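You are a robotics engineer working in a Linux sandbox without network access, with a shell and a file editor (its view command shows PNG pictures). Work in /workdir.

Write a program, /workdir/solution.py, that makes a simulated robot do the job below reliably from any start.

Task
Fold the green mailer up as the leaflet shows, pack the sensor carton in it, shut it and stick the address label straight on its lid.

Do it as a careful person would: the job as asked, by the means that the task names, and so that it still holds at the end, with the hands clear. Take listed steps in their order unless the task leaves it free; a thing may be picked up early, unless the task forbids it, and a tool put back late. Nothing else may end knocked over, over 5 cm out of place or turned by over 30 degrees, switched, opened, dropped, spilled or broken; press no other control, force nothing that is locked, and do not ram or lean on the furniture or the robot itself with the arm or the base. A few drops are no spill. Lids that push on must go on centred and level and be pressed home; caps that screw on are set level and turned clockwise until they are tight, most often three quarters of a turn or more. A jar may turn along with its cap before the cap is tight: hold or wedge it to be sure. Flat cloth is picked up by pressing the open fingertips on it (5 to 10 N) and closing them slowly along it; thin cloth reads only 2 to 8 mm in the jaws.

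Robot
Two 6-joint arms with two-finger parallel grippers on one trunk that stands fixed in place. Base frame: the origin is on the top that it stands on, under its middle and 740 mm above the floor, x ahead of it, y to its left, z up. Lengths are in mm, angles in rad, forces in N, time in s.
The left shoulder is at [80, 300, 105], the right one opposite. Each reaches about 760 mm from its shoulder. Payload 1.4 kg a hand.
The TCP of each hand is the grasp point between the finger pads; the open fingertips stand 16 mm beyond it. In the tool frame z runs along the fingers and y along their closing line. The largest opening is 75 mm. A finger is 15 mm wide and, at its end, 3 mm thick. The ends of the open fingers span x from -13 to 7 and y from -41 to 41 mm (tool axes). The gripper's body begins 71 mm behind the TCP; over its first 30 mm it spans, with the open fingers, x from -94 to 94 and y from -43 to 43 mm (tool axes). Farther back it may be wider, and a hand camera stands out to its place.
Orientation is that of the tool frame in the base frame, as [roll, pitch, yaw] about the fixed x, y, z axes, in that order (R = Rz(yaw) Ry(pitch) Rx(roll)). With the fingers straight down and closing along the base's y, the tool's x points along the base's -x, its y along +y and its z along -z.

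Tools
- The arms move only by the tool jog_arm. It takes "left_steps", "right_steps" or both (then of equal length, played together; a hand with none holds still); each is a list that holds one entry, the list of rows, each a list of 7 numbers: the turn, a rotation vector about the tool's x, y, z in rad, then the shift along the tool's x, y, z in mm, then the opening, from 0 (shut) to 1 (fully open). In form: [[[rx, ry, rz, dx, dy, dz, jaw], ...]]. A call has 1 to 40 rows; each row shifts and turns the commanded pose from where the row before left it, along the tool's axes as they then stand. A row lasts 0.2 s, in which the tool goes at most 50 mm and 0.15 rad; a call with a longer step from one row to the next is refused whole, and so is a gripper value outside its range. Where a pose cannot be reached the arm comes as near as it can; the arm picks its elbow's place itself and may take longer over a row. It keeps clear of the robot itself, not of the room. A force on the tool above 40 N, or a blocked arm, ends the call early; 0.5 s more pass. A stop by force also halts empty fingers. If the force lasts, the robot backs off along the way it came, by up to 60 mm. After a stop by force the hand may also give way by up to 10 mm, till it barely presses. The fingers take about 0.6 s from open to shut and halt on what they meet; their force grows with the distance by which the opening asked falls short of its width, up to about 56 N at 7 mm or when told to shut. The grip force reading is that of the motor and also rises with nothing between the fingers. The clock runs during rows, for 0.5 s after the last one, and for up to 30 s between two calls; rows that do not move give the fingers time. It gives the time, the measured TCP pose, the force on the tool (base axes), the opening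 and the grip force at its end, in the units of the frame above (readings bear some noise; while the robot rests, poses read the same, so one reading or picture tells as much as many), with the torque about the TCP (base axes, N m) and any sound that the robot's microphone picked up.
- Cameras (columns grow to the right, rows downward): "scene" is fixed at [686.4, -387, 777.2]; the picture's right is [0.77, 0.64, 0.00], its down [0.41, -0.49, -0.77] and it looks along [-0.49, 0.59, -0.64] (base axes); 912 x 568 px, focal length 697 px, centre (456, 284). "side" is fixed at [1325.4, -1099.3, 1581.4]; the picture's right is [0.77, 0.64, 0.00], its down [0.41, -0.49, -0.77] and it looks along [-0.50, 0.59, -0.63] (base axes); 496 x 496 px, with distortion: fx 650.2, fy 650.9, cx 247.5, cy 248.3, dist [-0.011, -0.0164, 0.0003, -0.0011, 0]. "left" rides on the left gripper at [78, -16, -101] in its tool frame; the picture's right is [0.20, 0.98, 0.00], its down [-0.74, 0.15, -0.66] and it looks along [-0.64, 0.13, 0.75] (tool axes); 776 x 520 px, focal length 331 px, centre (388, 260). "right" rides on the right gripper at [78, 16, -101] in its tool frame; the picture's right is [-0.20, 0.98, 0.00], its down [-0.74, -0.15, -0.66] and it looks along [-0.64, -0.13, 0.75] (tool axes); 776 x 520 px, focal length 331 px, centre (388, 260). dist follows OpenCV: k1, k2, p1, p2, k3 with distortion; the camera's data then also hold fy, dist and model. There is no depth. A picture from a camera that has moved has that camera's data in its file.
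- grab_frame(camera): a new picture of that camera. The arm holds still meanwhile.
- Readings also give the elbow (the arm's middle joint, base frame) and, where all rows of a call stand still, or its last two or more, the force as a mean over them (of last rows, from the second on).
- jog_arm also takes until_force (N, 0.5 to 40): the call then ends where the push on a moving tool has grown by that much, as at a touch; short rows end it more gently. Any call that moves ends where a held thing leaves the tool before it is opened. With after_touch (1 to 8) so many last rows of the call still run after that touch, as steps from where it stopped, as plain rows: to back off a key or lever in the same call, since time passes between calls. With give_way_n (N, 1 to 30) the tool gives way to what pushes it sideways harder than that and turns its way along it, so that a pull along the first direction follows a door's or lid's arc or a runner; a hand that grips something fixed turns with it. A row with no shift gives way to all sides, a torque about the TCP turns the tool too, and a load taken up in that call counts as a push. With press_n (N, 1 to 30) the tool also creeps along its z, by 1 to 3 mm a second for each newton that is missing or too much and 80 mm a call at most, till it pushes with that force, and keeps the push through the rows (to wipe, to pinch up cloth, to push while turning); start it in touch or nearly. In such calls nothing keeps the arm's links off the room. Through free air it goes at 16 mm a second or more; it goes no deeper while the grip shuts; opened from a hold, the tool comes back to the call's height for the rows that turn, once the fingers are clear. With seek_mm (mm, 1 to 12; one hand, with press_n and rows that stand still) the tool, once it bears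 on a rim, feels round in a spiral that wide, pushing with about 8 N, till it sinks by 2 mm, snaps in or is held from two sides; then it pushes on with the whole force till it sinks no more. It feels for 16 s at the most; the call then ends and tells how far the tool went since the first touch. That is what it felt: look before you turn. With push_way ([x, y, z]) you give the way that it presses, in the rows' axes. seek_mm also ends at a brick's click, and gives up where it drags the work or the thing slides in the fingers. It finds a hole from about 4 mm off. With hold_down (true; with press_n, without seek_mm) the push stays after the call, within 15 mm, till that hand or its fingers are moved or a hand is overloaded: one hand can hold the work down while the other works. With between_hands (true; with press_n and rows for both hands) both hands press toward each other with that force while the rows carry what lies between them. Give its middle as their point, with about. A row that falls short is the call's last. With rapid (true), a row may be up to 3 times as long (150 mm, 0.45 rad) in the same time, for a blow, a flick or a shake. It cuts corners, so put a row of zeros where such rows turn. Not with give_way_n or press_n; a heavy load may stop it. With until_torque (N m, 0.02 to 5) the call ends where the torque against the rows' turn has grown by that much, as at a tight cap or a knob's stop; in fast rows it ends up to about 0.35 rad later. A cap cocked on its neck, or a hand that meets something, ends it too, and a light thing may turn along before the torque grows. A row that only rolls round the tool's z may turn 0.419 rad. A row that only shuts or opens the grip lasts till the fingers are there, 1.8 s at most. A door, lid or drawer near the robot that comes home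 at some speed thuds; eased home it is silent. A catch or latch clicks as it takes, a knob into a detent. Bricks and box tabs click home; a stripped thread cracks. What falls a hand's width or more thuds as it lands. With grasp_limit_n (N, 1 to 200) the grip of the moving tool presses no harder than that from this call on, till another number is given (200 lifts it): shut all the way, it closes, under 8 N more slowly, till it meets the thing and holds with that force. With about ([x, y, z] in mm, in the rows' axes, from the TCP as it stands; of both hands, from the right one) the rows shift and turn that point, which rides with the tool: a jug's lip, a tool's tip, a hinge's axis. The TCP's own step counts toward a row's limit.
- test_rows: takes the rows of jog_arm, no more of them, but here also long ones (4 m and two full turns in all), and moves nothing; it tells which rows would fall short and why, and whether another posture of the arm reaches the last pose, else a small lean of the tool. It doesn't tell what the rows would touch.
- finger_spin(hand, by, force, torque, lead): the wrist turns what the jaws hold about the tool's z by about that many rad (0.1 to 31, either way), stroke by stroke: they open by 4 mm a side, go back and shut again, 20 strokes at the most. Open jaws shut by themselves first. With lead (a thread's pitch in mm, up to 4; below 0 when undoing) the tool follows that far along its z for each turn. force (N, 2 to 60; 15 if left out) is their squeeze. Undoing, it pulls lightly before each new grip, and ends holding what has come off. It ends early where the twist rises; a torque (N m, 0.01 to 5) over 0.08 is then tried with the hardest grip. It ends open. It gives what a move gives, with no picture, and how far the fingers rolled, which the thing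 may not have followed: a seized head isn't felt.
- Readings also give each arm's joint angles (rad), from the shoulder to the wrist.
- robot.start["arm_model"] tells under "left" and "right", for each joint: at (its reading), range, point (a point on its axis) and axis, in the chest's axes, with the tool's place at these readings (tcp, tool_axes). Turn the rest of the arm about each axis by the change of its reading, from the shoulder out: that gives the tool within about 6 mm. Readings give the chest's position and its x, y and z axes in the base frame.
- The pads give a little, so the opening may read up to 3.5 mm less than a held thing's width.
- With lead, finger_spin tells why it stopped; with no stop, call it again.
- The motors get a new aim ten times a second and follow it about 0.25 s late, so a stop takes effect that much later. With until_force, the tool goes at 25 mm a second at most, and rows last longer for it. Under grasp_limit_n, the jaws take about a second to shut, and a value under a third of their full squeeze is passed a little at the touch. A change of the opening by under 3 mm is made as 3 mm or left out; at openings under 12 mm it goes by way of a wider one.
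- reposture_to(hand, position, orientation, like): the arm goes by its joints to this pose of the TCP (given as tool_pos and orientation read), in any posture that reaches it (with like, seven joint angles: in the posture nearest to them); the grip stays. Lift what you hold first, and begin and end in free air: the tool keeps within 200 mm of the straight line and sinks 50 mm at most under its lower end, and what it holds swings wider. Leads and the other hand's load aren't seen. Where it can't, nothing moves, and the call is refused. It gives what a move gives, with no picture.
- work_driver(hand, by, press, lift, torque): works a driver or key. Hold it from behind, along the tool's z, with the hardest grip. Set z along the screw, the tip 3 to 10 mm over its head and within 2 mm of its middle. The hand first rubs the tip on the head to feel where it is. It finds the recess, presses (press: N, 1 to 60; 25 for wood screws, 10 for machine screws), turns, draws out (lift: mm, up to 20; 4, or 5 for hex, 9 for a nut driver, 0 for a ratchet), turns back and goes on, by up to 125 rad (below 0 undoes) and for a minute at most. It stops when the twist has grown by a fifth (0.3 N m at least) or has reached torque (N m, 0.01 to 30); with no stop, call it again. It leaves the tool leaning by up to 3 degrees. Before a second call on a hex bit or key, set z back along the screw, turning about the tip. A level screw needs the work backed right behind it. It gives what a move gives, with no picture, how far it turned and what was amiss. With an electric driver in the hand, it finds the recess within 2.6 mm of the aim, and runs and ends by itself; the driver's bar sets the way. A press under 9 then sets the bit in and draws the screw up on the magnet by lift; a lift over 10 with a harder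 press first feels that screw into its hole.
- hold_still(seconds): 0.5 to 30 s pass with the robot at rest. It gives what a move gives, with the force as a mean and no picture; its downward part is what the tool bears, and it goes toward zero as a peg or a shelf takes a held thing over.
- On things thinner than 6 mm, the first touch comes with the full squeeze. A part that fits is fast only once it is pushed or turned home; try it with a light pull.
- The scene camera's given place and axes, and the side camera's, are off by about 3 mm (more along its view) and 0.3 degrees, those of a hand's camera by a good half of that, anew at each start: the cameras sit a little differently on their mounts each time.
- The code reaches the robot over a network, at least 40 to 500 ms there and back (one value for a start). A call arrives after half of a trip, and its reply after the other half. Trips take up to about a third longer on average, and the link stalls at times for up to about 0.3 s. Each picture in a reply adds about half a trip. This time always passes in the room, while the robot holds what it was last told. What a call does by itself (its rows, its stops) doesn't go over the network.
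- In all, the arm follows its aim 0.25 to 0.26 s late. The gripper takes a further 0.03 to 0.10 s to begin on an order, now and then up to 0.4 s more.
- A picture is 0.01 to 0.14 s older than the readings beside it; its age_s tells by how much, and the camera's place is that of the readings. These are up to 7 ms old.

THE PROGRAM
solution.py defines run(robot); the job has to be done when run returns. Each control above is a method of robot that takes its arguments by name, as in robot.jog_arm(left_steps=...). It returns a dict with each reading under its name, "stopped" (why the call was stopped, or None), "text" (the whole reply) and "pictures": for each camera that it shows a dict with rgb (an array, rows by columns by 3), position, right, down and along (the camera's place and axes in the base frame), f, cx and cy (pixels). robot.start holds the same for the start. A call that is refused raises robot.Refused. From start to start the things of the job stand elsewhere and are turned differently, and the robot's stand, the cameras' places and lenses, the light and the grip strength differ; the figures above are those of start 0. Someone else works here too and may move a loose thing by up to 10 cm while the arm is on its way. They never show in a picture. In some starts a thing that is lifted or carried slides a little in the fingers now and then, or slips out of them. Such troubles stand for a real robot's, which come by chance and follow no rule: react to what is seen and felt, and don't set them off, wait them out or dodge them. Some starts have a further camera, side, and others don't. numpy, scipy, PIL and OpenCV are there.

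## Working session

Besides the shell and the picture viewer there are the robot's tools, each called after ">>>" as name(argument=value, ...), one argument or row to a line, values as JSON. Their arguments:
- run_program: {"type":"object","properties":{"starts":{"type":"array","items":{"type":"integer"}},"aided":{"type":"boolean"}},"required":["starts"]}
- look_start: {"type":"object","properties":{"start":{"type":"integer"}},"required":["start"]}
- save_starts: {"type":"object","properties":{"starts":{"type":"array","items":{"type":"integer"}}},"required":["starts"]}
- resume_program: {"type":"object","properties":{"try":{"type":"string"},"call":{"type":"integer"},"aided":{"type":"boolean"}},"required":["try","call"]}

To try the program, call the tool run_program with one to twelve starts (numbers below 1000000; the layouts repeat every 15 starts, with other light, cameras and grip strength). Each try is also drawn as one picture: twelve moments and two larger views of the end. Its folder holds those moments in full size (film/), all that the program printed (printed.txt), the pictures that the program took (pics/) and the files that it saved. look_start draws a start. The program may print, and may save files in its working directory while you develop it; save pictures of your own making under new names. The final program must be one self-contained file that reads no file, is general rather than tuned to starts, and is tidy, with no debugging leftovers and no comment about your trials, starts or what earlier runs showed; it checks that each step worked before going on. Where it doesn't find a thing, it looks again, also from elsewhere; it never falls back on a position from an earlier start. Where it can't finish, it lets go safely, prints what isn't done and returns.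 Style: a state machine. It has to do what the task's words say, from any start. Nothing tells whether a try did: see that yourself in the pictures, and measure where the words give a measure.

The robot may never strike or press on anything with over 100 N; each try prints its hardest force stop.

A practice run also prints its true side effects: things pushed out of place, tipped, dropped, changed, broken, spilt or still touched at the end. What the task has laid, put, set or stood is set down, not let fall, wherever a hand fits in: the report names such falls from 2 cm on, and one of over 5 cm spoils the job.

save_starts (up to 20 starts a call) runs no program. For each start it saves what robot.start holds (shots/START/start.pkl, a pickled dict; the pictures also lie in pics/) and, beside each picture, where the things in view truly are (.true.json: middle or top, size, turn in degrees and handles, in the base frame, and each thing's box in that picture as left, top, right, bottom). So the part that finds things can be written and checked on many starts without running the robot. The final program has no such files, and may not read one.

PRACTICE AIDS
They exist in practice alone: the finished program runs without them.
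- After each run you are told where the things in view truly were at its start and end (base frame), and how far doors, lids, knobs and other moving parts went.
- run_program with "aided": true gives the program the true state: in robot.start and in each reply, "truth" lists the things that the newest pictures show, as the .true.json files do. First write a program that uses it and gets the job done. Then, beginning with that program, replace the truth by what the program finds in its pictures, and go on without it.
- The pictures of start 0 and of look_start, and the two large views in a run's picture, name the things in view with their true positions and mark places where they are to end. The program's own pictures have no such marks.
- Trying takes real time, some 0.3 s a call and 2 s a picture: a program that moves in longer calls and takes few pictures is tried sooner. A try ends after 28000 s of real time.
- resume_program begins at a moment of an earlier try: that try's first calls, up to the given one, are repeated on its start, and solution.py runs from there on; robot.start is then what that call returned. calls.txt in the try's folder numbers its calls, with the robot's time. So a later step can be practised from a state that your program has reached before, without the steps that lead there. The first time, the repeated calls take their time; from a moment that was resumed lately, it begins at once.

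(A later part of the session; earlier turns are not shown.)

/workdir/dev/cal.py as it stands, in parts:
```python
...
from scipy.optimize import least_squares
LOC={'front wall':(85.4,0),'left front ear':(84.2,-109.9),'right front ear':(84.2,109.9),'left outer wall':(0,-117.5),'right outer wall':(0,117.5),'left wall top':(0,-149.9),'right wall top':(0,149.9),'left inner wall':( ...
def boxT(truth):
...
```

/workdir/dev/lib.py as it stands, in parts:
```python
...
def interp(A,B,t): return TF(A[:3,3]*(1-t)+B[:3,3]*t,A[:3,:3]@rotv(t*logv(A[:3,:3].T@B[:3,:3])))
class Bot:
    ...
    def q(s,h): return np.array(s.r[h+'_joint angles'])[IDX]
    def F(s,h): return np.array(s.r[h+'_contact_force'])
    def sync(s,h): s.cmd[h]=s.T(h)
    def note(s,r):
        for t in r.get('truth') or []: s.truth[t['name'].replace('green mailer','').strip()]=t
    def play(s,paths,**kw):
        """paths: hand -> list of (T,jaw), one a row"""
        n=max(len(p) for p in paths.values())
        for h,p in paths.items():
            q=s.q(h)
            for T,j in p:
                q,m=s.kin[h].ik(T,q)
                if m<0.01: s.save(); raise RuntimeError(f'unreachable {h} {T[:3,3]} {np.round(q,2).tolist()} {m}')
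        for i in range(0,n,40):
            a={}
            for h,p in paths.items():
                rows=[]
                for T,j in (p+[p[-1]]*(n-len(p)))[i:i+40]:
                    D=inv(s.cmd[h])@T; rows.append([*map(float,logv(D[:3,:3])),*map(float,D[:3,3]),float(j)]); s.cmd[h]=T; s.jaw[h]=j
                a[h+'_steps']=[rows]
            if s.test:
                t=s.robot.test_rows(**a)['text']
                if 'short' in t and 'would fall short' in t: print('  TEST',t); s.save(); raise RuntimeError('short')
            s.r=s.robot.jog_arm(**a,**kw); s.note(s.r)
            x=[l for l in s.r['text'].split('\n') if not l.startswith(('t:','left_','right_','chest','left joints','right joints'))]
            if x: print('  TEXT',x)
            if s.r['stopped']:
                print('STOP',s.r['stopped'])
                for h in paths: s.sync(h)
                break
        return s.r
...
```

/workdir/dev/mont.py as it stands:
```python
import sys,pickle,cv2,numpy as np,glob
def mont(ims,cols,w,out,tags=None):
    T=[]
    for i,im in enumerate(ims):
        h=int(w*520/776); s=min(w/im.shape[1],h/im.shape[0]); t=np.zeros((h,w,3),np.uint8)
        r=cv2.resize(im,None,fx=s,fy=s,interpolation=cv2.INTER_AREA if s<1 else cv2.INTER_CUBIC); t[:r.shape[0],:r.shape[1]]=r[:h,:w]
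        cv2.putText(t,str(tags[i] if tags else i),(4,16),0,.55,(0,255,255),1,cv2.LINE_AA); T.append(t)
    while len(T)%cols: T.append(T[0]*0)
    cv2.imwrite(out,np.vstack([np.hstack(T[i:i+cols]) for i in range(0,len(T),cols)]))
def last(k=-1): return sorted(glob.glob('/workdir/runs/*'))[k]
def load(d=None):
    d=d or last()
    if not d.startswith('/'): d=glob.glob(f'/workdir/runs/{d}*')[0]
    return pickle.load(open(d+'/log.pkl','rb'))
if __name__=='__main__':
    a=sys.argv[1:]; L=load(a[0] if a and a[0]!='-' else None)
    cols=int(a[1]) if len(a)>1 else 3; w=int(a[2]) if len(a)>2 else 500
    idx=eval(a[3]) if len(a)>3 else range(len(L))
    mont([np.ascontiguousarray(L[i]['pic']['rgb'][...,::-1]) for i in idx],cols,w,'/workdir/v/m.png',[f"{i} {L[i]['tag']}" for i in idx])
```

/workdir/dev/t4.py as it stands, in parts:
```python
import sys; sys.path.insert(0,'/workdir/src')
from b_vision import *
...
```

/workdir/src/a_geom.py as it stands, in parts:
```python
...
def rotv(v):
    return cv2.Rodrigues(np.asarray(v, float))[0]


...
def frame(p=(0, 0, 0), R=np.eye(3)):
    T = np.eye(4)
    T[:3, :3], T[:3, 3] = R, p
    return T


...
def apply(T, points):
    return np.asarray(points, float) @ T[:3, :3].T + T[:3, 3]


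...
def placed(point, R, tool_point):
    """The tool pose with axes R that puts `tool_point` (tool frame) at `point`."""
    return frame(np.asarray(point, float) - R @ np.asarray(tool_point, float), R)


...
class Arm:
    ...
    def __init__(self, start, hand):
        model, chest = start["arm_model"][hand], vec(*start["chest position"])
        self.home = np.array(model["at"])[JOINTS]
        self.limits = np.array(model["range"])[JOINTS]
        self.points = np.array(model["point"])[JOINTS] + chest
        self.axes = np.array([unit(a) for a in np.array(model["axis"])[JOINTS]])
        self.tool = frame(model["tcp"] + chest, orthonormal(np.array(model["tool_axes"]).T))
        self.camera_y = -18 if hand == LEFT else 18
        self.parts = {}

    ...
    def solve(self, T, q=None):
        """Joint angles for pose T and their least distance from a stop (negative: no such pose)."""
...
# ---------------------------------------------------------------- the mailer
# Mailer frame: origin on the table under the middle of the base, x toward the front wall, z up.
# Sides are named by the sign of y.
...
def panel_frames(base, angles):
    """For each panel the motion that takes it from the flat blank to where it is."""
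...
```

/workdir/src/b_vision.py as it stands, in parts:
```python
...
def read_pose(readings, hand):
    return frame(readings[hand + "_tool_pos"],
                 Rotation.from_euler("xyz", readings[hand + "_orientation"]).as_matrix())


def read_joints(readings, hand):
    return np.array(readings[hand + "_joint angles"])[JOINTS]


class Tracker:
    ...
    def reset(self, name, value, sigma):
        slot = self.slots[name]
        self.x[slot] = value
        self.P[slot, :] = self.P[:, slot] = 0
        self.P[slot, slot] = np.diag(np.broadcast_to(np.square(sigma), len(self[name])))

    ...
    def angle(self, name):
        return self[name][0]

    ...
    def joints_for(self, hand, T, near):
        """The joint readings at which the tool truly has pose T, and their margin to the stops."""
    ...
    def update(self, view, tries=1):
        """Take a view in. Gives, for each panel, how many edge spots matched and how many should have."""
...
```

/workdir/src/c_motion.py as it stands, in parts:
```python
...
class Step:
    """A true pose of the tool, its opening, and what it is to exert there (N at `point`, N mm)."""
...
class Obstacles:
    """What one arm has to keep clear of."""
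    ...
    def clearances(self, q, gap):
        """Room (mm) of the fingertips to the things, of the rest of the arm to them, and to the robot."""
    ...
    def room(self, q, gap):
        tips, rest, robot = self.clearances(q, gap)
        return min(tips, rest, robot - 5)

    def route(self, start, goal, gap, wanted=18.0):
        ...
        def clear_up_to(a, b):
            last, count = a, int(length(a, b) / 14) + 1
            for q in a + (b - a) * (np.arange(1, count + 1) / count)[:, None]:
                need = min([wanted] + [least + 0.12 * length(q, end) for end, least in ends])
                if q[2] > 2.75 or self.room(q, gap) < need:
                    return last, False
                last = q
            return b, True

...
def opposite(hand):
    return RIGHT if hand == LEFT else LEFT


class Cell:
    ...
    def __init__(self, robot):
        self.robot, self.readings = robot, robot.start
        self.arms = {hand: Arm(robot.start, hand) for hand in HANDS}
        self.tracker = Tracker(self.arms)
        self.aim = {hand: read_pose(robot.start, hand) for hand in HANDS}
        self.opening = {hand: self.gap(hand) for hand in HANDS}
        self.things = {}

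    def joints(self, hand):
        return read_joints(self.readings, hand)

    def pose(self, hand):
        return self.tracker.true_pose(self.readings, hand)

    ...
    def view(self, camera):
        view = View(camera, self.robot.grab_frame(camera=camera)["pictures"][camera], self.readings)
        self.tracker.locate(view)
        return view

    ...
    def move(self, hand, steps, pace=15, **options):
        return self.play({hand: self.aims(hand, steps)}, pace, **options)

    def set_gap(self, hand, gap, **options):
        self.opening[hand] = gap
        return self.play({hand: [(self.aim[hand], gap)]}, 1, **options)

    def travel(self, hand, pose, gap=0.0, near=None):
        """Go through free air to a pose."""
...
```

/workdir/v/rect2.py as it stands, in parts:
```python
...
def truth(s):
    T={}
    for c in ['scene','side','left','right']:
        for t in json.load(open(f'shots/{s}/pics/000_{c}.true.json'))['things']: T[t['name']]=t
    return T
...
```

```bash
cd /workdir/src; sed -i 's/if q\[2\] > 2.75 or self.room/if not 0.4 < q[2] < 2.75 or self.room/' c_motion.py; cd ../dev; cat > h.py <<'E'
"""development harness: logging proxy, checkpoints, truth"""
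import sys,os,pickle,glob,json,time
sys.path.insert(0,'/workdir/src')
from c_motion import *
np.set_printoptions(precision=1,suppress=True,linewidth=200)
TN={'front wall':'front','back wall':'back','lid':'lid','tuck flap':'tuck'}
for s_,w in ((1,'right'),(-1,'left')):
    TN.update({w+' front ear':('front ear',s_),w+' back ear':('back ear',s_),w+' outer wall':('outer',s_),w+' wall top':('top',s_),w+' inner wall':('inner',s_),w+' wing':('wing',s_)})
def ab(n): return n[:2].upper() if isinstance(n,str) else ''.join(w[0] for w in n[0].split())+'+-'[n[1]<0]
class Proxy:
    def __init__(s,robot,model=None,calls=0):
        s.robot=robot; s.start=dict(robot.start); s.calls=calls; s.log=[]; s.truth={}; s.Refused=getattr(robot,'Refused',Exception); s.r=s.start; s.dry=getattr(robot,'dry',False); s.tag=''
        if model: s.start['arm_model']=model
        s.note(s.start)
    def note(s,r):
        for t in r.get('truth') or []: s.truth[t['name'].replace('green mailer','').strip()]=t
    def __getattr__(s,n):
        def f(**a):
            r=getattr(s.robot,n)(**a); s.calls+=1; s.note(r)
            if n=='grab_frame': s.log.append(dict(tag=s.tag,cam=a['camera'],pic=r['pictures'][a['camera']],r={k:v for k,v in s.r.items() if k not in('pictures','text')},truth=list(s.truth.values()),call=s.calls))
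            elif n!='test_rows':
                s.r=r; x=[l for l in r['text'].split('\n') if l and not l.startswith(('t:','left_','right_','chest','left joints','right joints'))]
                if x or r['stopped']: print('  TEXT',s.calls,r['stopped'],[l[:160] for l in x if l!=r['stopped']])
            return r
        return f
    def save(s):
        if not s.dry: pickle.dump(s.log,open('log.pkl','wb'))
    def angles(s): return {TN[n]:t['now'] for n,t in s.truth.items() if n in TN}
    def base(s): t=s.truth['']; return vec(t['centre'][0],t['centre'][1],(t['yaw']-90+180)%360-180)
    def ang(s,*tag):
        print(*tag,' '.join(f"{ab(n)}={a:.0f}" for n,a in s.angles().items() if abs(a)>1.5),'|',s.base(),s.truth['']['tilt'],'c%d'%s.calls,flush=True)
def adopt(c):
    """put the truth into the tracker"""
    p=c.robot; t=c.tracker
    if p.dry and getattr(c,'adopted',0): return
    c.adopted=1; b=p.base(); d=b-t['base']; d[2]=(d[2]+180)%360-180
    if abs(d[2])>90: b[2]+=180; d[2]=(d[2]+360)%360-180
    if np.abs(d).max()>1.5: t.reset('base',b,[1,1,.6])
    for n,a in p.angles().items(): t.reset(n,a,1 if abs(a)>1 else .2)
def see(c,*cams,tag=''):
    c.robot.tag=tag
    for cam in cams:
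        v=c.view(cam)
        if not c.robot.dry: m=sum(c.tracker.update(v,3).values()); c.robot.log[-1]['tracker']=(c.tracker.x.copy(),c.tracker.P.copy()); print('  see',cam[0],m,end='')
    print()
def checkpoint(c,name):
    p=c.robot
    if p.dry: return
    d={k:v for k,v in c.__dict__.items() if k not in('robot','readings','arms','tracker')}
    pickle.dump(dict(d=d,x=c.tracker.x,P=c.tracker.P,calls=p.calls,model=p.start['arm_model'],truth=p.truth,r={k:v for k,v in c.readings.items() if k!='pictures'}),open(f'ck_{name}.pkl','wb')); print('CHECKPOINT',name,p.calls)
def begin(robot,ck=None,start=None,calls=0,cls=None):
    cls=cls or Cell
    if ck:
        k=pickle.load(open(glob.glob('/workdir/runs/%s*/ck_%s.pkl'%ck)[0],'rb'))
        if getattr(robot,'dry',0): robot.load(k['r'],k['model'],k['d']['aim'])
        p=Proxy(robot,k['model'],k['calls']); p.truth={**k['truth'],**({} if p.dry else p.truth)}; p.start={**k['r'],**p.start}; p.r=p.start
        c=cls(p); c.__dict__.update(k['d']); c.tracker.x,c.tracker.P=k['x'],k['P']; return c,p
    p=Proxy(robot,pickle.load(open(f'/workdir/shots/{start%15}/start.pkl','rb'))['arm_model'] if start is not None else None,calls); return cls(p),p
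def show(c,h,tag='',pt=TIP):
    T=inv(c.tracker.base())@c.pose(h); print(' ',tag,h[0],apply(T,pt),'z',T[:3,2].round(2).tolist(),'F',vec(*c.readings[h+'_contact_force']),'gap',c.gap(h),'grip',c.readings[h+'_gripper_force'])
E
cat > dry.py <<'E'
"""python3 dry.py [run prefix|sN] : runs exp.run on a kinematic stand-in"""
from h import *
import mont,io,contextlib
class Fake:
    dry=True
    def __init__(s,st,r={},truth=None):
        s.st=st; s.truth=truth; s.load({**st,**r},st['arm_model'])
    def load(s,r,model,aim=None):
        s.start={**r,'arm_model':model,'truth':s.truth}; s.r=dict(s.start); s.k={h:Arm(s.start,h) for h in HANDS}; s.T=dict(aim) if aim else {h:read_pose(s.r,h) for h in HANDS}; s.rows=0
    def test_rows(s,**a): return {'text':''}
    def hold_still(s,**a): return dict(s.r,text='',stopped=None)
    def jog_arm(s,**a):
        s.r=dict(s.r,text='',stopped=None,truth=None); s.rows+=3+max(len(v[0]) for k,v in a.items() if 'steps' in k)
        for h in HANDS:
            q=read_joints(s.r,h)
            for r in a.get(h+'_steps',[[]])[0]:
                assert np.linalg.norm(r[:3])<.15 and np.linalg.norm(r[3:6])<50
                s.T[h]=s.T[h]@frame(r[3:6],rotv(r[:3])); q,m=s.k[h].solve(s.T[h],q); s.r[h+'_finger_gap']=75*r[6]
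                if m<0: print('  DRY short',h,q.round(2).tolist())
            s.r[h+'_tool_pos']=s.T[h][:3,3]; s.r[h+'_orientation']=Rotation.from_matrix(s.T[h][:3,:3]).as_euler('xyz'); s.r[h+'_joint angles']=np.insert(q,2,0)
        return s.r
    def grab_frame(s,camera): return {'pictures':{camera:s.st['pictures'][camera]}}
def fake(a):
    if a.startswith('s'):
        n=int(a[1:]); r={}; truth=json.load(open(glob.glob(f'/workdir/shots/{n}/pics/*scene*.true.json')[0]))
    else: l=mont.load(a)[-1]; r,truth=l['r'],l['truth']; n=int(glob.glob(f'/workdir/runs/{a}*')[0].split('start')[1])%15
    return Fake(pickle.load(open(f'/workdir/shots/{n}/start.pkl','rb')),r,truth['things'] if isinstance(truth,dict) else truth)
if __name__=='__main__':
    import exp
    f=fake(sys.argv[1] if len(sys.argv)>1 else 's8'); t0=time.time(); exp.run(f); print('dry ok, robot s',f.rows*.2,'cpu',round(time.time()-t0,1))
E
cat > prim.py <<'E'
from h import *
def angles_of(c,**k): return {n:c.tracker.angle(n) for n in CREASES}
def frames_with(c,ch): return panel_frames(c.tracker.base(),{**angles_of(c),**ch})
def grip_pose(F,name,s,d,lean,flip):
    p=PANELS[name]; z=-p.outward*cos(lean)+p.axis*sin(lean); y=Z*flip
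    return F[name]@placed(p.crease+p.outward*d+p.axis*s,np.column_stack([np.cross(y,z),y,z]),TIP)
def rate(c,h,items,other=None,verbose=False):
    """items: (pose,gap,frames,skip) -> least joint margin (deg), tips, rest, robot clearance"""
    q=c.joints(h); out=[]
    for T,gap,F,skip in items:
        q,m=c.tracker.joints_for(h,T,q)
        if m<0: return vec(np.degrees(m),-99,-99,-99)
        out.append((np.degrees(m),*Obstacles(c,h,F,other,skip).clearances(q,gap)))
    if verbose: print(np.array(out))
    return np.min(out,0)
def calibrate(c,h,n=3,seed=0,target=None):
    rng=np.random.default_rng(seed); ob=Obstacles(c,h); B=c.tracker.base(); cands=[]
    cam=vec(78,-16 if h==LEFT else 16,-101); look=vec(-.64,.13 if h==LEFT else -.13,.75)
    while len(cands)<40:
        R=rot(Z,rng.uniform(0,360))@rot(Y,rng.uniform(0,50))@rot(Z,rng.uniform(0,360))@np.diag([-1.,1,-1])
        d=R@look
        if d[2]>-.55: continue
        T=placed(apply(B,(rng.uniform(-60,30),rng.uniform(-50,50),0))-d*rng.uniform(190,290),R,cam)
        q,m=c.tracker.joints_for(h,T,c.arms[h].home)
        if m>.1 and .5<q[2]<2.6 and ob.room(q,0)>30: cands.append((T,q))
    used=[c.joints(h)]
    for i in range(n):
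        T,q=max(cands,key=lambda k:min(np.linalg.norm((k[1]-u)*(1,1,1,1,1,.6)) for u in used) if i else -np.linalg.norm(k[1]-used[0])); used.append(q)
        c.travel(h,T,0,q); see(c,h,tag='cal')
E
cat > exp.py <<'E'
from prim import *
def run(robot):
    c,p=begin(robot,start=8,calls=42)
    try: go(c,p)
    finally: p.save()
def go(c,p):
    if not p.dry: c.view('scene')
    adopt(c); p.ang(); L=LEFT; t=c.tracker
    calibrate(c,L,4); calibrate(c,RIGHT,0); checkpoint(c,'cal')
    a0=t.angle('front'); res=[]
    for lean in (-40,-30,-20,0,20,30,40):
        for flip in (1,-1):
            r=rate(c,L,[(grip_pose(F,'front',-30,16,lean,flip),12,F,['front']) for F in [frames_with(c,{'front':a}) for a in (a0,90,138)]]); res.append((min(r[0],r[2]*2),lean,flip,r))
    _,lean,flip,r=max(res,key=lambda x:x[0]); print(lean,flip,r)
    def G(a,d=16,gap=0,M=0,down=0):
        F=frames_with(c,{'front':a}); ax=F['base'][:3,:3]@PANELS['front'].axis; n=F['front'][:3,2]
        T=grip_pose(F,'front',-30,d,lean,flip)
        return Step(T,gap,-Z*down,TIP,ax*M)
    c.travel(L,G(a0,85).pose,14); see(c,L); c.move(L,[G(a0,16,14)],12); show(c,L,'in'); p.ang()
    c.set_gap(L,0,grasp_limit_n=200); show(c,L,'shut'); p.ang()
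    a=a0
    for top,hold in ((95,0),(115,0),(135,0),(135,10),(145,0)):
        c.move(L,[G(x,16,0,250,5) for x in np.linspace(a,top,8)[1:]]); show(c,L,top); p.ang('top')
        if hold: c.readings=p.hold_still(seconds=hold); p.ang('held')
        adopt(c); see(c,'scene',tag=str(top)); top=t.angle('front')
        c.move(L,[G(x,16,0,250*(1-(top-x)/45),3) for x in np.linspace(top,top-45,5)[1:]]); c.move(L,[G(top-45,22,30)]); p.ang('free'); adopt(c); a=t.angle('front') if not p.dry else top-45
        c.move(L,[G(a,16,14)]); c.set_gap(L,0)
    c.move(L,[G(a,16,14),G(a,80,14)]); see(c,L,'scene'); p.ang(); checkpoint(c,'end')
E
python3 dry.py 016
```

```text
FR=41 | [279.  80.  -4.] 0 c42




20 -1 [-27.7 -99.  -99.  -99. ]Traceback (most recent call last):
  File "/workdir/dev/dry.py", line 30, in <module>
    f=fake(sys.argv[1] if len(sys.argv)>1 else 's8'); t0=time.time(); exp.run(f); print('dry ok, robot s',f.rows*.2,'cpu',round(time.time()-t0,1))
                                                                      ~~~~~~~^^^
  File "/workdir/dev/exp.py", line 4, in run
    try: go(c,p)
         ~~^^^^^
  File "/workdir/dev/exp.py", line 19, in go
    c.travel(L,G(a0,85).pose,14); see(c,L); c.move(L,[G(a0,16,14)],12); show(c,L,'in'); p.ang()
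    ~~~~~~~~^^^^^^^^^^^^^^^^^^^^
  File "/workdir/src/c_motion.py", line 177, in travel
    raise Failed("the %s arm can't reach a pose" % hand)
c_motion.Failed: the left arm can't reach a pose
```

```bash
cd /workdir/dev; cat > t5.py <<'E'
from prim import *
import dry
c,p=begin(dry.fake('016')); adopt(c)
for h in HANDS:
  for lean in (-45,-30,-15,0,15,30,45):
    for flip in (1,-1):
        print(h[0],lean,flip,[ '%d/%d'%(r[0],r[2]) if r[0]>0 else '-' for a in (30,41,50,60,70,90,120,138,150) for F in [frames_with(c,{'front':a})] for r in [rate(c,h,[(grip_pose(F,'front',0,16,lean,flip),12,F,['front'])])]])
E
python3 t5.py
```

```text
l -45 1 ['-', '-', '-', '-', '-', '-', '-', '-', '-']
l -45 -1 ['-', '-', '-', '-', '-', '-', '-', '1/-44', '-']
l -30 1 ['-', '-', '-', '-', '-', '-', '-', '-', '-']
l -30 -1 ['-', '-', '-', '-', '-', '-', '22/-15', '31/-23', '24/-34']
l -15 1 ['-', '-', '-', '-', '-', '-', '-', '-', '-']
l -15 -1 ['-', '-', '-', '-', '-', '14/0', '43/0', '38/-3', '27/-19']
l 0 1 ['-', '-', '-', '-', '4/14', '-', '-', '-', '-']
l 0 -1 ['-', '-', '-', '-', '2/14', '27/14', '52/14', '38/8', '30/-6']
l 15 1 ['-', '-', '-', '-', '-', '5/0', '1/0', '3/-3', '3/-19']
l 15 -1 ['-', '-', '-', '-', '13/37', '38/37', '40/24', '24/8', '16/-8']
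l 30 1 ['-', '-', '-', '-', '-', '10/-16', '9/-16', '8/-23', '1/-34']
l 30 -1 ['-', '-', '-', '9/19', '23/19', '49/19', '30/19', '14/3', '5/-12']
l 45 1 ['-', '-', '-', '-', '-', '-', '15/-32', '10/-44', '5/-49']
l 45 -1 ['-', '-', '5/1', '19/1', '33/1', '45/1', '23/1', '7/-7', '0/-18']
r -45 1 ['10/-18', '25/-3', '30/1', '37/1', '45/1', '60/1', '45/1', '36/-7', '31/-18']
r -45 -1 ['-', '-', '-', '-', '-', '-', '-', '-', '2/-49']
r -30 1 ['-', '-', '2/18', '20/19', '33/19', '54/19', '60/19', '49/1', '44/-12']
r -30 -1 ['-', '-', '-', '-', '-', '-', '-', '-', '-']
r -15 1 ['-', '-', '-', '-', '3/36', '31/36', '60/25', '48/8', '37/-8']
r -15 -1 ['-', '-', '-', '-', '-', '-', '-', '-', '-']
r 0 1 ['-', '-', '-', '-', '-', '1/14', '34/14', '41/8', '29/-6']
r 0 -1 ['-', '-', '-', '-', '-', '-', '-', '-', '-']
r 15 1 ['-', '-', '-', '-', '-', '-', '-', '11/-3', '12/-19']
r 15 -1 ['-', '-', '-', '-', '-', '-', '-', '-', '-']
r 30 1 ['-', '-', '-', '-', '-', '-', '-', '-', '-']
r 30 -1 ['-', '-', '-', '-', '-', '-', '-', '-', '-']
r 45 1 ['-', '-', '-', '-', '-', '-', '-', '-', '-']
r 45 -1 ['-', '-', '-', '-', '-', '-', '-', '-', '-']
```

```bash
cd /workdir/dev; cat > exp.py <<'E'
from prim import *
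def run(robot):
    c,p=begin(robot,start=8,calls=42)
    try: go(c,p)
    finally: p.save()
def go(c,p):
    if not p.dry: c.view('scene')
    adopt(c); p.ang(); L=RIGHT; t=c.tracker
    calibrate(c,LEFT,3); c.travel(LEFT,frame((300,330,150),np.diag([-1.,1,-1]))); calibrate(c,RIGHT,4); checkpoint(c,'cal')
    a0=t.angle('front'); flip=1
    def G(a,d=16,gap=0,M=0,down=0):
        F=frames_with(c,{'front':a}); ax=F['base'][:3,:3]@PANELS['front'].axis; n=F['front'][:3,2]
        T=grip_pose(F,'front',0,d,np.interp(a,(41,70,120),(-42,-28,-5)),flip)
        return Step(T,gap,-Z*down,TIP,ax*M)
    c.travel(L,G(a0+3,75).pose,14); see(c,L); c.move(L,[G(a0,18,14)],12); show(c,L,'in'); p.ang()
    c.set_gap(L,0,grasp_limit_n=200); show(c,L,'shut'); p.ang()
    a=a0
    def G(a,d=16,gap=0,M=0,down=0,lean=-42):
        F=frames_with(c,{'front':a}); ax=F['base'][:3,:3]@PANELS['front'].axis
        return Step(grip_pose(F,'front',0,d,lean,flip),gap,-Z*down,TIP,ax*M)
    lean=-42
    for top,hold,nl in ((100,0,-33),(120,0,-22),(135,0,-14),(135,10,-14),(143,0,-14)):
        c.move(L,[G(x,16,0,250,5,lean) for x in np.linspace(a,top,8)[1:]]); show(c,L,top); p.ang('top')
        if hold: c.readings=p.hold_still(seconds=hold); p.ang('held')
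        adopt(c); see(c,'scene',tag=str(top)); top=t.angle('front') if not p.dry else top
        c.move(L,[G(x,16,0,250*(1-(top-x)/42),3,lean) for x in np.linspace(top,top-42,5)[1:]]); c.move(L,[G(top-42,26,34,lean=lean)]); p.ang('free'); adopt(c); a=t.angle('front') if not p.dry else top-42
        lean=nl; c.move(L,[G(a,16,14,lean=lean)]); c.set_gap(L,0)
    c.move(L,[G(a,16,14,lean=lean),G(a,80,14,lean=lean)]); see(c,L,'scene'); p.ang(); checkpoint(c,'end')
E
python3 dry.py 016 | tail -5
```

```text
Traceback (most recent call last):
  File "/workdir/dev/dry.py", line 30, in <module>
    f=fake(sys.argv[1] if len(sys.argv)>1 else 's8'); t0=time.time(); exp.run(f); print('dry ok, robot s',f.rows*.2,'cpu',round(time.time()-t0,1))
                                                                      ~~~~~~~^^^
  File "/workdir/dev/exp.py", line 4, in run
    try: go(c,p)
         ~~^^^^^
  File "/workdir/dev/exp.py", line 15, in go
    c.travel(L,G(a0+3,75).pose,14); see(c,L); c.move(L,[G(a0,18,14)],12); show(c,L,'in'); p.ang()
    ~~~~~~~~^^^^^^^^^^^^^^^^^^^^^^
  File "/workdir/src/c_motion.py", line 177, in travel
    raise Failed("the %s arm can't reach a pose" % hand)
c_motion.Failed: the right arm can't reach a pose
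```

```bash
cd /workdir/dev; python3 - <<'E'
s=open('exp.py').read()
s=s.replace("T=grip_pose(F,'front',0,d,np.interp(a,(41,70,120),(-42,-28,-5)),flip)","T=grip_pose(F,'front',0,d,-42-max(0,d-30)/5,flip)")
s=s.replace("G(a0+3,75).pose","G(a0+2,68).pose")
open('exp.py','w').write(s)
E
python3 dry.py 016 | tail -8
```

```text
free FR=41 | [279.  80.  -4.] 0 c84
  143 r [ 36.5 -10.6 -11.7] z [0.74, 0.22, -0.64] F [ 0.2  0.2 -0.1] gap 0.0 grip 0.1
top FR=41 | [279.  80.  -4.] 0 c87

free FR=41 | [279.  80.  -4.] 0 c90

FR=41 | [279.  80.  -4.] 0 c95
dry ok, robot s 77.4 cpu 5.4
```

>>> resume_program(
  try="016_start8",
  call=42,
  aided=true,
)

```text
start 8: the program ran to its end; ended at 156 s after 53 calls; force stops 0; side effects: none; picture: runs/019_start8/film.png
truly, at the start (base frame, mm): green mailer middle [192.0, 220.0, 2.0], turned 81.0 degrees; sensor carton middle [122.0, -114.0, 16.0], turned 89.0 degrees; green mailer inside top [188.0, 221.0, 3.0], turned 81.0 degrees; address label middle [130.0, 556.0, 75.0], turned 89.0 degrees; green mailer right front ear middle [292.0, 316.0, 2.0], turned to -0.0 degrees (shut 90.0, open 0.0); green mailer front wall middle [276.0, 207.0, 2.0], turned to 0.0 degrees (shut 90.0, open 0.0); green mailer right outer wall middle [210.0, 337.0, 2.0], turned to -0.0 degrees (shut 90.0, open 0.0); green mailer right wall top middle [214.0, 369.0, 2.0], turned to 0.0 degrees (shut 90.0, open 0.0); green mailer right inner wall middle [219.0, 400.0, 2.0], turned to 0.0 degrees (shut 90.0, open 0.0); green mailer left front ear middle [258.0, 99.0, 2.0], turned to -0.0 degrees (shut 90.0, open 0.0); green mailer right back ear middle [125.0, 342.0, 2.0], turned to 0.0 degrees (shut 90.0, open 0.0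); green mailer left outer wall middle [174.0, 104.0, 2.0], turned to -0.0 degrees (shut 90.0, open 0.0); green mailer back wall middle [107.0, 233.0, 2.0], turned to -0.0 degrees (shut 90.0, open 0.0); green mailer left wall top middle [169.0, 72.0, 2.0], turned to 0.0 degrees (shut 90.0, open 0.0); green mailer left inner wall middle [164.0, 41.0, 2.0], turned to 0.0 degrees (shut 90.0, open 0.0); green mailer left back ear middle [92.0, 125.0, 2.0], turned to 0.0 degrees (shut 90.0, open 0.0)
truly, at the end (base frame, mm): green mailer middle [270.0, 96.0, 2.0], turned 85.0 degrees; sensor carton middle [122.0, -114.0, 16.0], turned 89.0 degrees; green mailer inside top [266.0, 96.0, 3.0], turned 85.0 degrees; address label middle [130.0, 556.0, 75.0], turned 89.0 degrees; green mailer front wall middle [330.0, 91.0, 30.0], turned to 81.6 degrees (shut 90.0, open 0.0); green mailer left front ear middle [322.0, -18.0, 29.0], turned to -1.1 degrees (shut 90.0, open 0.0); green mailer right front ear middle [340.0, 201.0, 29.0], turned to -1.1 degrees (shut 90.0, open 0.0); green mailer left outer wall middle [260.0, -21.0, 2.0], turned to 0.1 degrees (shut 90.0, open 0.0); green mailer right inner wall middle [285.0, 277.0, 2.0], turned to 0.0 degrees (shut 90.0, open 0.0); green mailer back wall middle [185.0, 103.0, 2.0], turned to 0.0 degrees (shut 90.0, open 0.0); green mailer right outer wall middle [280.0, 213.0, 2.0], turned to -0.0 degrees (shut 90.0, open 0.0); green mailer left wall top middle [257.0, -53.0, 2.0], turned to 0.0 degrees (shut 90.0, open 0.0); green mailer right wall top middle [282.0, 246.0, 2.0], turned to 0.0 degrees (shut 90.0, open 0.0); green mailer left back ear middle [177.0, -6.0, 2.0], turned to 0.3 degrees (shut 90.0, open 0.0);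 green mailer left inner wall middle [255.0, -85.0, 2.0], turned to 0.0 degrees (shut 90.0, open 0.0); green mailer right back ear middle [195.0, 213.0, 2.0], turned to 0.1 degrees (shut 90.0, open 0.0)
truly, parts that move: green mailer right front ear turns from 90 (shut) to 0 (open) degrees: -0 at the start, -5.1 to -0 on the way, -1.1 at the end; green mailer front wall turns from 90 (shut) to 0 (open) degrees: 0 at the start, 0 to 140.1 on the way, 81.6 at the end; green mailer right outer wall turns from 90 (shut) to 0 (open) degrees: -0 at the start, -0 to 0.2 on the way, -0 at the end; green mailer right wall top turns from 90 (shut) to 0 (open) degrees: 0 at the start, 0 to 0 on the way, 0 at the end; green mailer right inner wall turns from 90 (shut) to 0 (open) degrees: 0 at the start, 0 to 0 on the way, 0 at the end; green mailer left front ear turns from 90 (shut) to 0 (open) degrees: -0 at the start, -5.1 to -0 on the way, -1.1 at the end; green mailer right back ear turns from 90 (shut) to 0 (open) degrees: 0 at the start, 0 to 0.2 on the way, 0.1 at the end; green mailer left outer wall turns from 90 (shut) to 0 (open) degrees: -0 at the start, -0 to 0.4 on the way, 0.1 at the end
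FR=41 | [279.  80.  -4.] 0 c42








  in r [72.1  0.6 19. ] z [-0.55, 0.68, -0.48] F [2.2 1.2 0.1] gap 14.0 grip 0.2
FR=38 | [273.  80.  -4.] 0 c60
  shut r [69.4 -1.1 18.6] z [-0.56, 0.67, -0.48] F [-1.8 -0.7  0.7] gap 2.4 grip 54.1
FR=43 | [269.  77.  -3.] 0 c61
  100 r [46.8 -2.2 21.8] z [0.1, 0.67, -0.74] F [-3.4 -2.6  9.5] gap 2.4 grip 54.1
top FR=100 | [274.  82.  -3.] 0 c62

free FR=50 | [277.  85.  -3.] 0 c65
  120 r [43.7  3.  14.6] z [0.39, 0.56, -0.73] F [ 0.  -0.2  4.9] gap 2.0 grip 53.8
top FR=120 | [279.  94.  -3.] 0 c68

free FR=61 | [275.  91.  -4.] 0 c71
  135 r [41.7  2.7 12.4] z [0.63, 0.39, -0.67] F [-0.4 -0.4  3.7] gap 2.4 grip 54.6
top FR=135 | [282.  96.  -4.] 0 c74

free FR=73 | [274.  94.  -4.] 0 c77
  135 r [42.7  2.  17.3] z [0.68, 0.26, -0.69] F [-1.   1.9  3.8] gap 2.4 grip 54.0
top FR=136 | [287.  97.  -4.] 0 c80
held FR=136 fe-=-2 fe+=-2 | [287.  97.  -4.] 0 c81

free FR=83 | [285.  96.  -4.] 0 c84
  143 r [40.2  3.4 12.9] z [0.76, 0.26, -0.6] F [-2.   0.7  5.1] gap 2.4 grip 53.8
top FR=140 fe-=-5 fe+=-5 BA=2 | [282.  99.  -4.] 2 c87

free FR=84 | [278.  97.  -4.] 0 c90

FR=82 | [270.  96.  -5.] 0 c95
```

```bash
cd /workdir/dev; sed -i "s/s.dry=getattr(robot,'dry',False);/s.dry=getattr(robot,'dry',False) is True;/; s/if getattr(robot,'dry',0): robot.load/if getattr(robot,'dry',0) is True: robot.load/" h.py; python3 - <<'E'
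s=open('exp.py').read()
s=s.replace("((100,0,-33),(120,0,-22),(135,0,-14),(135,10,-14),(143,0,-14))","((100,0,-33),(100,4,-33),(100,8,-33),(100,16,-33),(100,30,-22),(135,0,-14),(135,30,-14))")
s=s.replace("for x in np.linspace(top,top-42,5)[1:]]); c.move(L,[G(top-42,26,34,lean=lean)])","for x in np.linspace(top,top-42,5)[1:]]); c.move(L,[G(top-42,30,40,lean=lean)])")
s=s.replace("adopt(c); see(c,'scene',tag=str(top)); top","adopt(c); top")
open('exp.py','w').write(s)
E
python3 dry.py 016 | tail -2
```

```text
held FR=41 | [279.  80.  -4.] 0 c86
free FR=41 | [279.  80.  -4.] 0 c88Traceback (most recent call last):
  File "/workdir/dev/dry.py", line 30, in <module>
    f=fake(sys.argv[1] if len(sys.argv)>1 else 's8'); t0=time.time(); exp.run(f); print('dry ok, robot s',f.rows*.2,'cpu',round(time.time()-t0,1))
                                                                      ~~~~~~~^^^
  File "/workdir/dev/exp.py", line 4, in run
    try: go(c,p)
         ~~^^^^^
  File "/workdir/dev/exp.py", line 27, in go
    lean=nl; c.move(L,[G(a,16,14,lean=lean)]); c.set_gap(L,0)
             ~~~~~~^^^^^^^^^^^^^^^^^^^^^^^^^^
  File "/workdir/src/c_motion.py", line 166, in move
    return self.play({hand: self.aims(hand, steps)}, pace, **options)
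                            ~~~~~~~~~^^^^^^^^^^^^^
  File "/workdir/src/c_motion.py", line 132, in aims
    raise Failed("the %s arm can't reach a pose" % hand)
c_motion.Failed: the right arm can't reach a pose
```

>>> resume_program(
  try="016_start8",
  call=42,
  aided=true,
)

```text
start 8: the program crashed; ended at 202 s after 46 calls; force stops 0; side effects: post box front is still touched; picture: runs/020_start8/film.png
truly, at the start (base frame, mm): green mailer middle [192.0, 220.0, 2.0], turned 81.0 degrees; sensor carton middle [122.0, -114.0, 16.0], turned 89.0 degrees; green mailer inside top [188.0, 221.0, 3.0], turned 81.0 degrees; address label middle [130.0, 556.0, 75.0], turned 89.0 degrees; green mailer right front ear middle [292.0, 316.0, 2.0], turned to -0.0 degrees (shut 90.0, open 0.0); green mailer front wall middle [276.0, 207.0, 2.0], turned to 0.0 degrees (shut 90.0, open 0.0); green mailer right outer wall middle [210.0, 337.0, 2.0], turned to -0.0 degrees (shut 90.0, open 0.0); green mailer right wall top middle [214.0, 369.0, 2.0], turned to 0.0 degrees (shut 90.0, open 0.0); green mailer right inner wall middle [219.0, 400.0, 2.0], turned to 0.0 degrees (shut 90.0, open 0.0); green mailer left front ear middle [258.0, 99.0, 2.0], turned to -0.0 degrees (shut 90.0, open 0.0); green mailer right back ear middle [125.0, 342.0, 2.0], turned to 0.0 degrees (shut 90.0, open 0.0); green mailer left outer wall middle [174.0, 104.0, 2.0], turned to -0.0 degrees (shut 90.0, open 0.0); green mailer back wall middle [107.0, 233.0, 2.0], turned to -0.0 degrees (shut 90.0, open 0.0); green mailer left wall top middle [169.0, 72.0, 2.0], turned to 0.0 degrees (shut 90.0, open 0.0); green mailer left inner wall middle [164.0, 41.0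, 2.0], turned to 0.0 degrees (shut 90.0, open 0.0); green mailer left back ear middle [92.0, 125.0, 2.0], turned to 0.0 degrees (shut 90.0, open 0.0)
truly, at the end (base frame, mm): green mailer middle [297.0, 96.0, 2.0], turned 88.0 degrees; sensor carton middle [122.0, -114.0, 16.0], turned 89.0 degrees; green mailer inside top [293.0, 96.0, 3.0], turned 88.0 degrees; address label middle [130.0, 556.0, 75.0], turned 89.0 degrees; green mailer front wall middle [368.0, 94.0, 26.0], turned to 60.2 degrees (shut 90.0, open 0.0); green mailer left front ear middle [364.0, -16.0, 26.0], turned to 0.0 degrees (shut 90.0, open 0.0); green mailer right front ear middle [370.0, 204.0, 26.0], turned to -0.0 degrees (shut 90.0, open 0.0); green mailer left outer wall middle [293.0, -22.0, 2.0], turned to 0.1 degrees (shut 90.0, open 0.0); green mailer right outer wall middle [300.0, 213.0, 2.0], turned to 0.2 degrees (shut 90.0, open 0.0); green mailer left wall top middle [293.0, -54.0, 2.0], turned to 0.0 degrees (shut 90.0, open 0.0); green mailer right inner wall middle [302.0, 278.0, 2.0], turned to -0.0 degrees (shut 90.0, open 0.0); green mailer back wall middle [211.0, 98.0, 2.0], turned to -0.0 degrees (shut 90.0, open 0.0); green mailer right wall top middle [301.0, 246.0, 2.0], turned to -0.0 degrees (shut 90.0, open 0.0); green mailer left inner wall middle [292.0, -86.0, 2.0], turned to 0.0 degrees (shut 90.0, open 0.0); green mailer left back ear middle [210.0, -11.0, 2.0], turned to 0.2 degrees (shut 90.0, open 0.0); green mailer right back ear middle [216.0, 208.0, 2.0], turned to 0.3 degrees (shut 90.0, open 0.0)
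truly, parts that move: green mailer right front ear turns from 90 (shut) to 0 (open) degrees: -0 at the start, -0 to -0 on the way, -0 at the end; green mailer front wall turns from 90 (shut) to 0 (open) degrees: 0 at the start, 0 to 99.9 on the way, 60.2 at the end; green mailer right outer wall turns from 90 (shut) to 0 (open) degrees: -0 at the start, -0 to 0.3 on the way, 0.2 at the end; green mailer right wall top turns from 90 (shut) to 0 (open) degrees: 0 at the start, 0 to 0 on the way, -0 at the end; green mailer right inner wall turns from 90 (shut) to 0 (open) degrees: 0 at the start, 0 to 0 on the way, -0 at the end; green mailer left front ear turns from 90 (shut) to 0 (open) degrees: -0 at the start, -0 to -0 on the way, 0 at the end; green mailer right back ear turns from 90 (shut) to 0 (open) degrees: 0 at the start, 0 to 0.3 on the way, 0.3 at the end; green mailer left outer wall turns from 90 (shut) to 0 (open) degrees: -0 at the start, -0 to 0.3 on the way, 0.1 at the end
FR=41 | [279.  80.  -4.] 0 c43
  see l [109. 109.]
  see l [163. 166.]
  see l [180. 197.]
  see r [221. 223.]
  see r [191. 194.]
  see r [147. 160.]
  see r [154. 155.]
CHECKPOINT cal 58
  see r [ 78. 108.]
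  in r [72.1  0.3 17.5] z [-0.56, 0.68, -0.47] F [-0.3  0.7  0.5] gap 14.0 grip 0.0
FR=41 | [279.  80.  -4.] 0 c61
  shut r [70.9 -0.4 16.3] z [-0.56, 0.67, -0.48] F [0.2 0.  0.7] gap 2.4 grip 53.8
FR=41 | [278.  80.  -4.] 0 c62
  100 r [50.6 -1.5 23.6] z [0.11, 0.67, -0.73] F [-1.3 -1.4  6.3] gap 2.4 grip 54.0
top FR=99 | [279.  81.  -4.] 0 c63
free FR=48 | [282.  84.  -4.] 0 c65
  100 r [52.4  1.3 23.8] z [0.13, 0.55, -0.82] F [-0.4  0.6  3.3] gap 2.4 grip 54.3
top FR=100 | [283.  86.  -3.] 0 c68
held FR=100 | [284.  86.  -3.] 0 c69
free FR=56 | [287.  89.  -3.] 0 c71
  100 r [52.9 -1.9 20.1] z [0.14, 0.54, -0.83] F [0.3 1.2 8.3] gap 2.0 grip 53.6
top FR=100 | [287.  89.  -3.] 0 c74
held FR=100 | [288.  89.  -3.] 0 c75
free FR=58 | [288.  90.  -3.] 0 c77
  100 r [55.6 -2.5 14.6] z [0.14, 0.54, -0.83] F [ 0.7 -0.2  5. ] gap 2.0 grip 53.9
top FR=100 | [291.  91.  -3.] 0 c80
held FR=100 | [291.  91.  -3.] 0 c81
free FR=58 | [294.  93.  -2.] 0 c83
  100 r [51.8 -2.5 21.4] z [0.14, 0.54, -0.83] F [ 0.2 -0.8  8.3] gap 2.0 grip 54.3
top FR=100 | [295.  93.  -2.] 0 c86
held FR=100 | [295.  93.  -2.] 0 c87
Traceback (most recent call last):
  File "solution.py", line 3, in run
    def run(robot): exp.run(robot)
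                    ~~~~~~~^^^^^^^
  File "/workdir/dev/exp.py", line 4, in run
    try: go(c,p)
         ~~^^^^^
  File "/workdir/dev/exp.py", line 26, in go
    c.move(L,[G(x,16,0,250*(1-(top-x)/42),3,lean) for x in np.linspace(top,top-42,5)[1:]]); c.move(L,[G(top-42,30,40,lean=lean)]); p.ang('free'); adopt(c); a=t.angle('front') if not p.dry else top-42
                                                                                            ~~~~~~^^^^^^^^^^^^^^^^^^^^^^^^^^^^^^^
  File "/workdir/src/c_motion.py", line 166, in move
    return self.play({hand: self.aims(hand, steps)}, pace, **options)
                            ~~~~~~~~~^^^^^^^^^^^^^
  File "/workdir/src/c_motion.py", line 132, in aims
    raise Failed("the %s arm can't reach a pose" % hand)
c_motion.Failed: the right arm can't reach a pose
```

```bash
cd /workdir/dev; cat > t6.py <<'E'
from prim import *
import dry
for n in range(15):
    c,p=begin(dry.fake('s%d'%n)); adopt(c); out=[]
    for h in HANDS:
        best=None
        for a in (35,40,45,50,55,60,65,70,75):
            F=frames_with(c,{'front':a}); F0=frames_with(c,{'front':16}); edge=apply(F0['front'],(114.5,0,0))
            res=[]
            for s in (-60,0,60):
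              for lean in range(-50,51,10):
                for flip in (1,-1):
                    T=grip_pose(F,'front',s,40,lean,flip); T[:3,3]+=edge-apply(F['front'],(114.5,0,-9))
                    q,m=c.tracker.joints_for(h,T,c.arms[h].home)
                    if m<.08 or not .45<q[2]<2.7: continue
                    far=(c.arms[opposite(h)].solve(frame((250,-420 if h==LEFT else 450,150),np.diag([-1.,1,-1])))[0],0)
                    r=Obstacles(c,h,F0,far,['front']).clearances(q,22)
                    if r[1]>4 and r[2]>0: res.append((round(np.degrees(m)),s,lean,flip,round(r[1])))
            if res: best=(a,max(res)); break
        out.append(best)
    print(n,c.tracker['base'],out)
E
python3 t6.py
```

```text
0 [261. 243.  37.] [(45, (8, 60, 30, -1, 9)), None]
1 [199. 242.  13.] [(50, (12, 60, 40, -1, 8)), None]
2 [215. 319. -21.] [(50, (5, -60, -30, 1, 14)), (45, (41, 60, -30, 1, 4))]
3 [219. 241. -26.] [(60, (8, -60, -30, 1, 18)), (40, (36, 60, -20, 1, 8))]
4 [223. 279.  22.] [(50, (8, 60, 40, -1, 8)), None]
5 [305. 215.   0.] [(65, (11, 60, 40, -1, 11)), None]
6 [209. 215.   8.] [(50, (12, 60, 40, -1, 8)), (75, (36, 0, -40, 1, 14))]
7 [259. 301.  -9.] [(60, (5, -60, -30, 1, 18)), None]
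8 [192. 220.  -9.] [(50, (5, 60, 40, -1, 8)), (45, (31, 60, -30, 1, 4))]
9 [227. 192.  30.] [(45, (16, 60, 30, -1, 9)), None]
10 [287. 187. -24.] [(70, (10, 60, 20, 1, 7)), (40, (6, 60, -20, 1, 8))]
11 [216. 303.  21.] [(55, (9, 60, 40, -1, 12)), None]
12 [282. 221.  16.] [(50, (6, 60, 40, -1, 8)), None]
13 [262. 288. -22.] [(60, (8, -60, -30, 1, 18)), (45, (39, 60, -30, 1, 4))]
14 [241. 208. -32.] [(65, (9, -60, -10, -1, 18)), (35, (17, 60, -10, 1, 5))]
```

```bash
cd /workdir/dev; cat > des.py <<'E'
from prim import *
import dry,itertools
def world(x=300,y=0,yaw=180,**k):
    c,p=begin(dry.fake('s8')); c.tracker.reset('base',(x,y,yaw),1); return c
DOWN=np.diag([-1.,1,-1])
def far(c,h): return (c.arms[h].solve(frame((200,520 if h==LEFT else -520,150),DOWN))[0],0)
def ev(c,h,items,other=None,v=False):
    q=c.arms[h].home; out=[]; other=other or far(c,opposite(h))
    for T,gap,F,skip in items:
        q,m=c.tracker.joints_for(h,T,q)
        if m<0 or not .4<q[2]<2.75:
            if v: print('unreach',len(out),np.degrees(m).round(),q.round(2).tolist())
            return vec(min(-1,np.degrees(m)),-99,-99,-99)
        out.append((np.degrees(m),*Obstacles(c,h,F,other,skip).clearances(q,gap)))
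    if v: print(np.array(out).T)
    return np.min(out,0)
E
cat > t7.py <<'E'
from des import *
for pose in ((300,0,180),(310,60,180),(300,100,-90),(290,60,-135)):
  c=world(*pose)
  for h in HANDS:
    res=[]
    for s,lean,flip,d in itertools.product((-60,0,60),range(-45,46,5),(1,-1),(20,30)):
        r=ev(c,h,[(grip_pose(F,'front',s,d,lean,flip),6,F,['front']) for F in [frames_with(c,{'front':a}) for a in (142,100,65)]])
        if r[0]>3: res.append((min(r[0]/2,r[2]+4,r[3]),s,lean,flip,d,r.round().tolist()))
    print(pose,h,sorted(res)[-1:])
E
python3 t7.py
```

```text
(300, 0, 180) left [(np.float64(7.809168849316933), 0, -40, 1, 30, [18.0, 9.0, 4.0, 89.0])]
(300, 0, 180) right [(np.float64(7.809134531521476), 0, 40, -1, 30, [18.0, 8.0, 4.0, 89.0])]
(310, 60, 180) left [(np.float64(5.594574097872993), -60, -40, 1, 30, [15.0, 9.0, 2.0, 98.0])]
(310, 60, 180) right [(np.float64(7.804401836610065), 0, 40, -1, 30, [22.0, 8.0, 4.0, 94.0])]
(300, 100, -90) left [(np.float64(8.64229412106624), -60, -25, 1, 30, [17.0, 10.0, 6.0, 147.0])]
(300, 100, -90) right []
(290, 60, -135) left [(np.float64(13.685552702970364), 0, -10, 1, 30, [27.0, 11.0, 11.0, 69.0])]
(290, 60, -135) right []
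```

```bash
cd /workdir/dev; cat > t8.py <<'E'
from des import *
for pose in ((300,0,180),(300,-60,180),(290,-20,-160),(290,20,160)):
  c=world(*pose); h=LEFT; n=('wing',-1); res=[]
  for lean,flip in itertools.product(range(-45,46,15),(1,-1)):
    row=[]
    for a in (0,30,60,90,115,142):
        best=(-99,)
        for w,l in itertools.product((30,45,60) if a==0 else (0,15,30,45,60),(0,) if a==0 else (0,15)):
            F=frames_with(c,{'front':85,'back':a,'lid':l,n:w})
            r=ev(c,h,[(grip_pose(F,n,-175*np.sign(PANELS[n].axis[0]),18,lean,flip),6,F,[n])])
            best=max(best,(round(min(r[0]/2,r[2],r[3],12)),-w,-l))
        row.append(best)
    res.append((min(r[0] for r in row),lean,flip,row))
  print(pose); [print('  ',r) for r in sorted(res)[-2:]]
E
python3 t8.py
```

```text
(300, 0, 180)
   (-99, 45, -1, [(12, -60, 0), (3, -60, 0), (-99,), (-99,), (-99,), (-99,)])
   (-99, 45, 1, [(-49, -30, 0), (-99, -30, 0), (-99,), (-99,), (-99,), (-99,)])
(300, -60, 180)
   (-99, 45, -1, [(12, -60, 0), (3, -60, 0), (-99,), (-99,), (-99,), (-99,)])
   (-99, 45, 1, [(-49, -30, 0), (-99, -30, 0), (-99,), (-99,), (-99,), (-99,)])
(290, -20, -160)
   (-99, 45, -1, [(12, -60, 0), (-99, -30, 0), (-99,), (-99,), (-99,), (-99,)])
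   (-99, 45, 1, [(-30, -60, 0), (-99, -45, 0), (-99,), (-99,), (-99,), (-99,)])
(290, 20, 160)
   (-99, 45, -1, [(12, -60, 0), (3, -60, 0), (-99,), (-99,), (-99,), (-99,)])
   (-99, 45, 1, [(-99, -30, 0), (-99,), (-99,), (-99,), (-99,), (-99,)])
```

```bash
cd /workdir/dev; cat > t8.py <<'E'
from des import *
for pose in ((300,0,180),(290,20,160),(280,60,-150)):
  c=world(*pose); h=LEFT; n=('wing',-1); res=[]
  for lean,flip in itertools.product(range(-45,46,15),(1,-1)):
    row=[]
    for a in (0,30,60,90,115,142):
        best=(-99,0,0)
        for w,l in itertools.product((30,45,60) if a==0 else (0,15,30,45,60),(0,) if a==0 else (0,15)):
            F=frames_with(c,{'front':85,'back':a,'lid':l,n:w})
            r=ev(c,h,[(grip_pose(F,n,-175*np.sign(PANELS[n].axis[0]),18,lean,flip),6,F,[n])])
            best=max(best,(round(min(r[0]/2,r[2],r[3],12)),-w,-l))
        row.append('-' if best[0]<-30 else '%d(%d,%d)'%best)
    if row.count('-')<5: print(pose,lean,flip,*row)
E
python3 t8.py
```

```text
(300, 0, 180) -45 1 - - 9(0,-15) 8(0,0) 6(0,0) -
(300, 0, 180) -45 -1 - 3(-45,-15) 7(0,-15) 7(0,0) 7(0,0) -
(300, 0, 180) -30 1 - - 10(0,-15) 9(0,0) 8(0,0) -
(300, 0, 180) -30 -1 - 12(-30,-15) 12(0,-15) 12(0,0) 12(0,0) -
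(300, 0, 180) -15 1 - -21(0,-15) 6(0,0) 6(0,0) 4(0,0) -
(300, 0, 180) -15 -1 - 12(-30,0) 12(-15,-15) 12(-15,0) 10(0,0) -
(300, 0, 180) 0 -1 12(-45,0) 12(-30,0) 12(-30,0) 6(-15,0) - -
(300, 0, 180) 15 -1 12(-45,0) 12(-30,0) 9(-45,0) - - -
(300, 0, 180) 30 -1 12(-45,0) 12(-45,0) - - - -
(300, 0, 180) 45 -1 12(-60,0) 3(-60,0) - - - -
(290, 20, 160) -45 1 - - 6(-15,-15) 12(0,-15) 12(0,0) 9(0,0)
(290, 20, 160) -45 -1 - - 6(-30,-15) 7(0,-15) 7(0,0) -
(290, 20, 160) -30 1 - - 10(-15,-15) 12(0,-15) 12(0,0) -1(0,0)
(290, 20, 160) -30 -1 - 10(-60,-15) 12(-30,-15) 12(-15,0) 12(-15,0) -
(290, 20, 160) -15 1 - - 7(-15,0) 6(-15,0) 4(0,0) -17(0,0)
(290, 20, 160) -15 -1 - 12(-30,-15) 12(-30,0) 12(-45,0) 3(-15,0) -
(290, 20, 160) 0 -1 - 12(-30,0) 12(-45,0) 7(-30,0) - -
(290, 20, 160) 15 -1 12(-45,0) 12(-30,0) 12(-45,0) - - -
(290, 20, 160) 30 -1 12(-45,0) 12(-45,0) -1(-60,0) - - -
(290, 20, 160) 45 -1 12(-60,0) 3(-60,0) - - - -
(280, 60, -150) -45 1 - 6(0,-15) 3(0,0) - 6(-60,0) -
(280, 60, -150) -45 -1 - 7(-15,-15) 7(0,0) 7(0,0) 6(-30,0) 1(-15,0)
(280, 60, -150) -30 1 - -2(0,-15) 2(0,0) - - -
(280, 60, -150) -30 -1 -3(-60,0) 12(-15,0) 12(0,0) 12(0,0) 3(-60,0) -
(280, 60, -150) -15 -1 12(-60,0) 12(-30,0) 12(-15,0) 10(-60,0) - -
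(280, 60, -150) 0 -1 12(-45,0) 12(-30,0) 10(-60,0) - - -
(280, 60, -150) 15 -1 12(-45,0) 12(-60,0) - - - -
```

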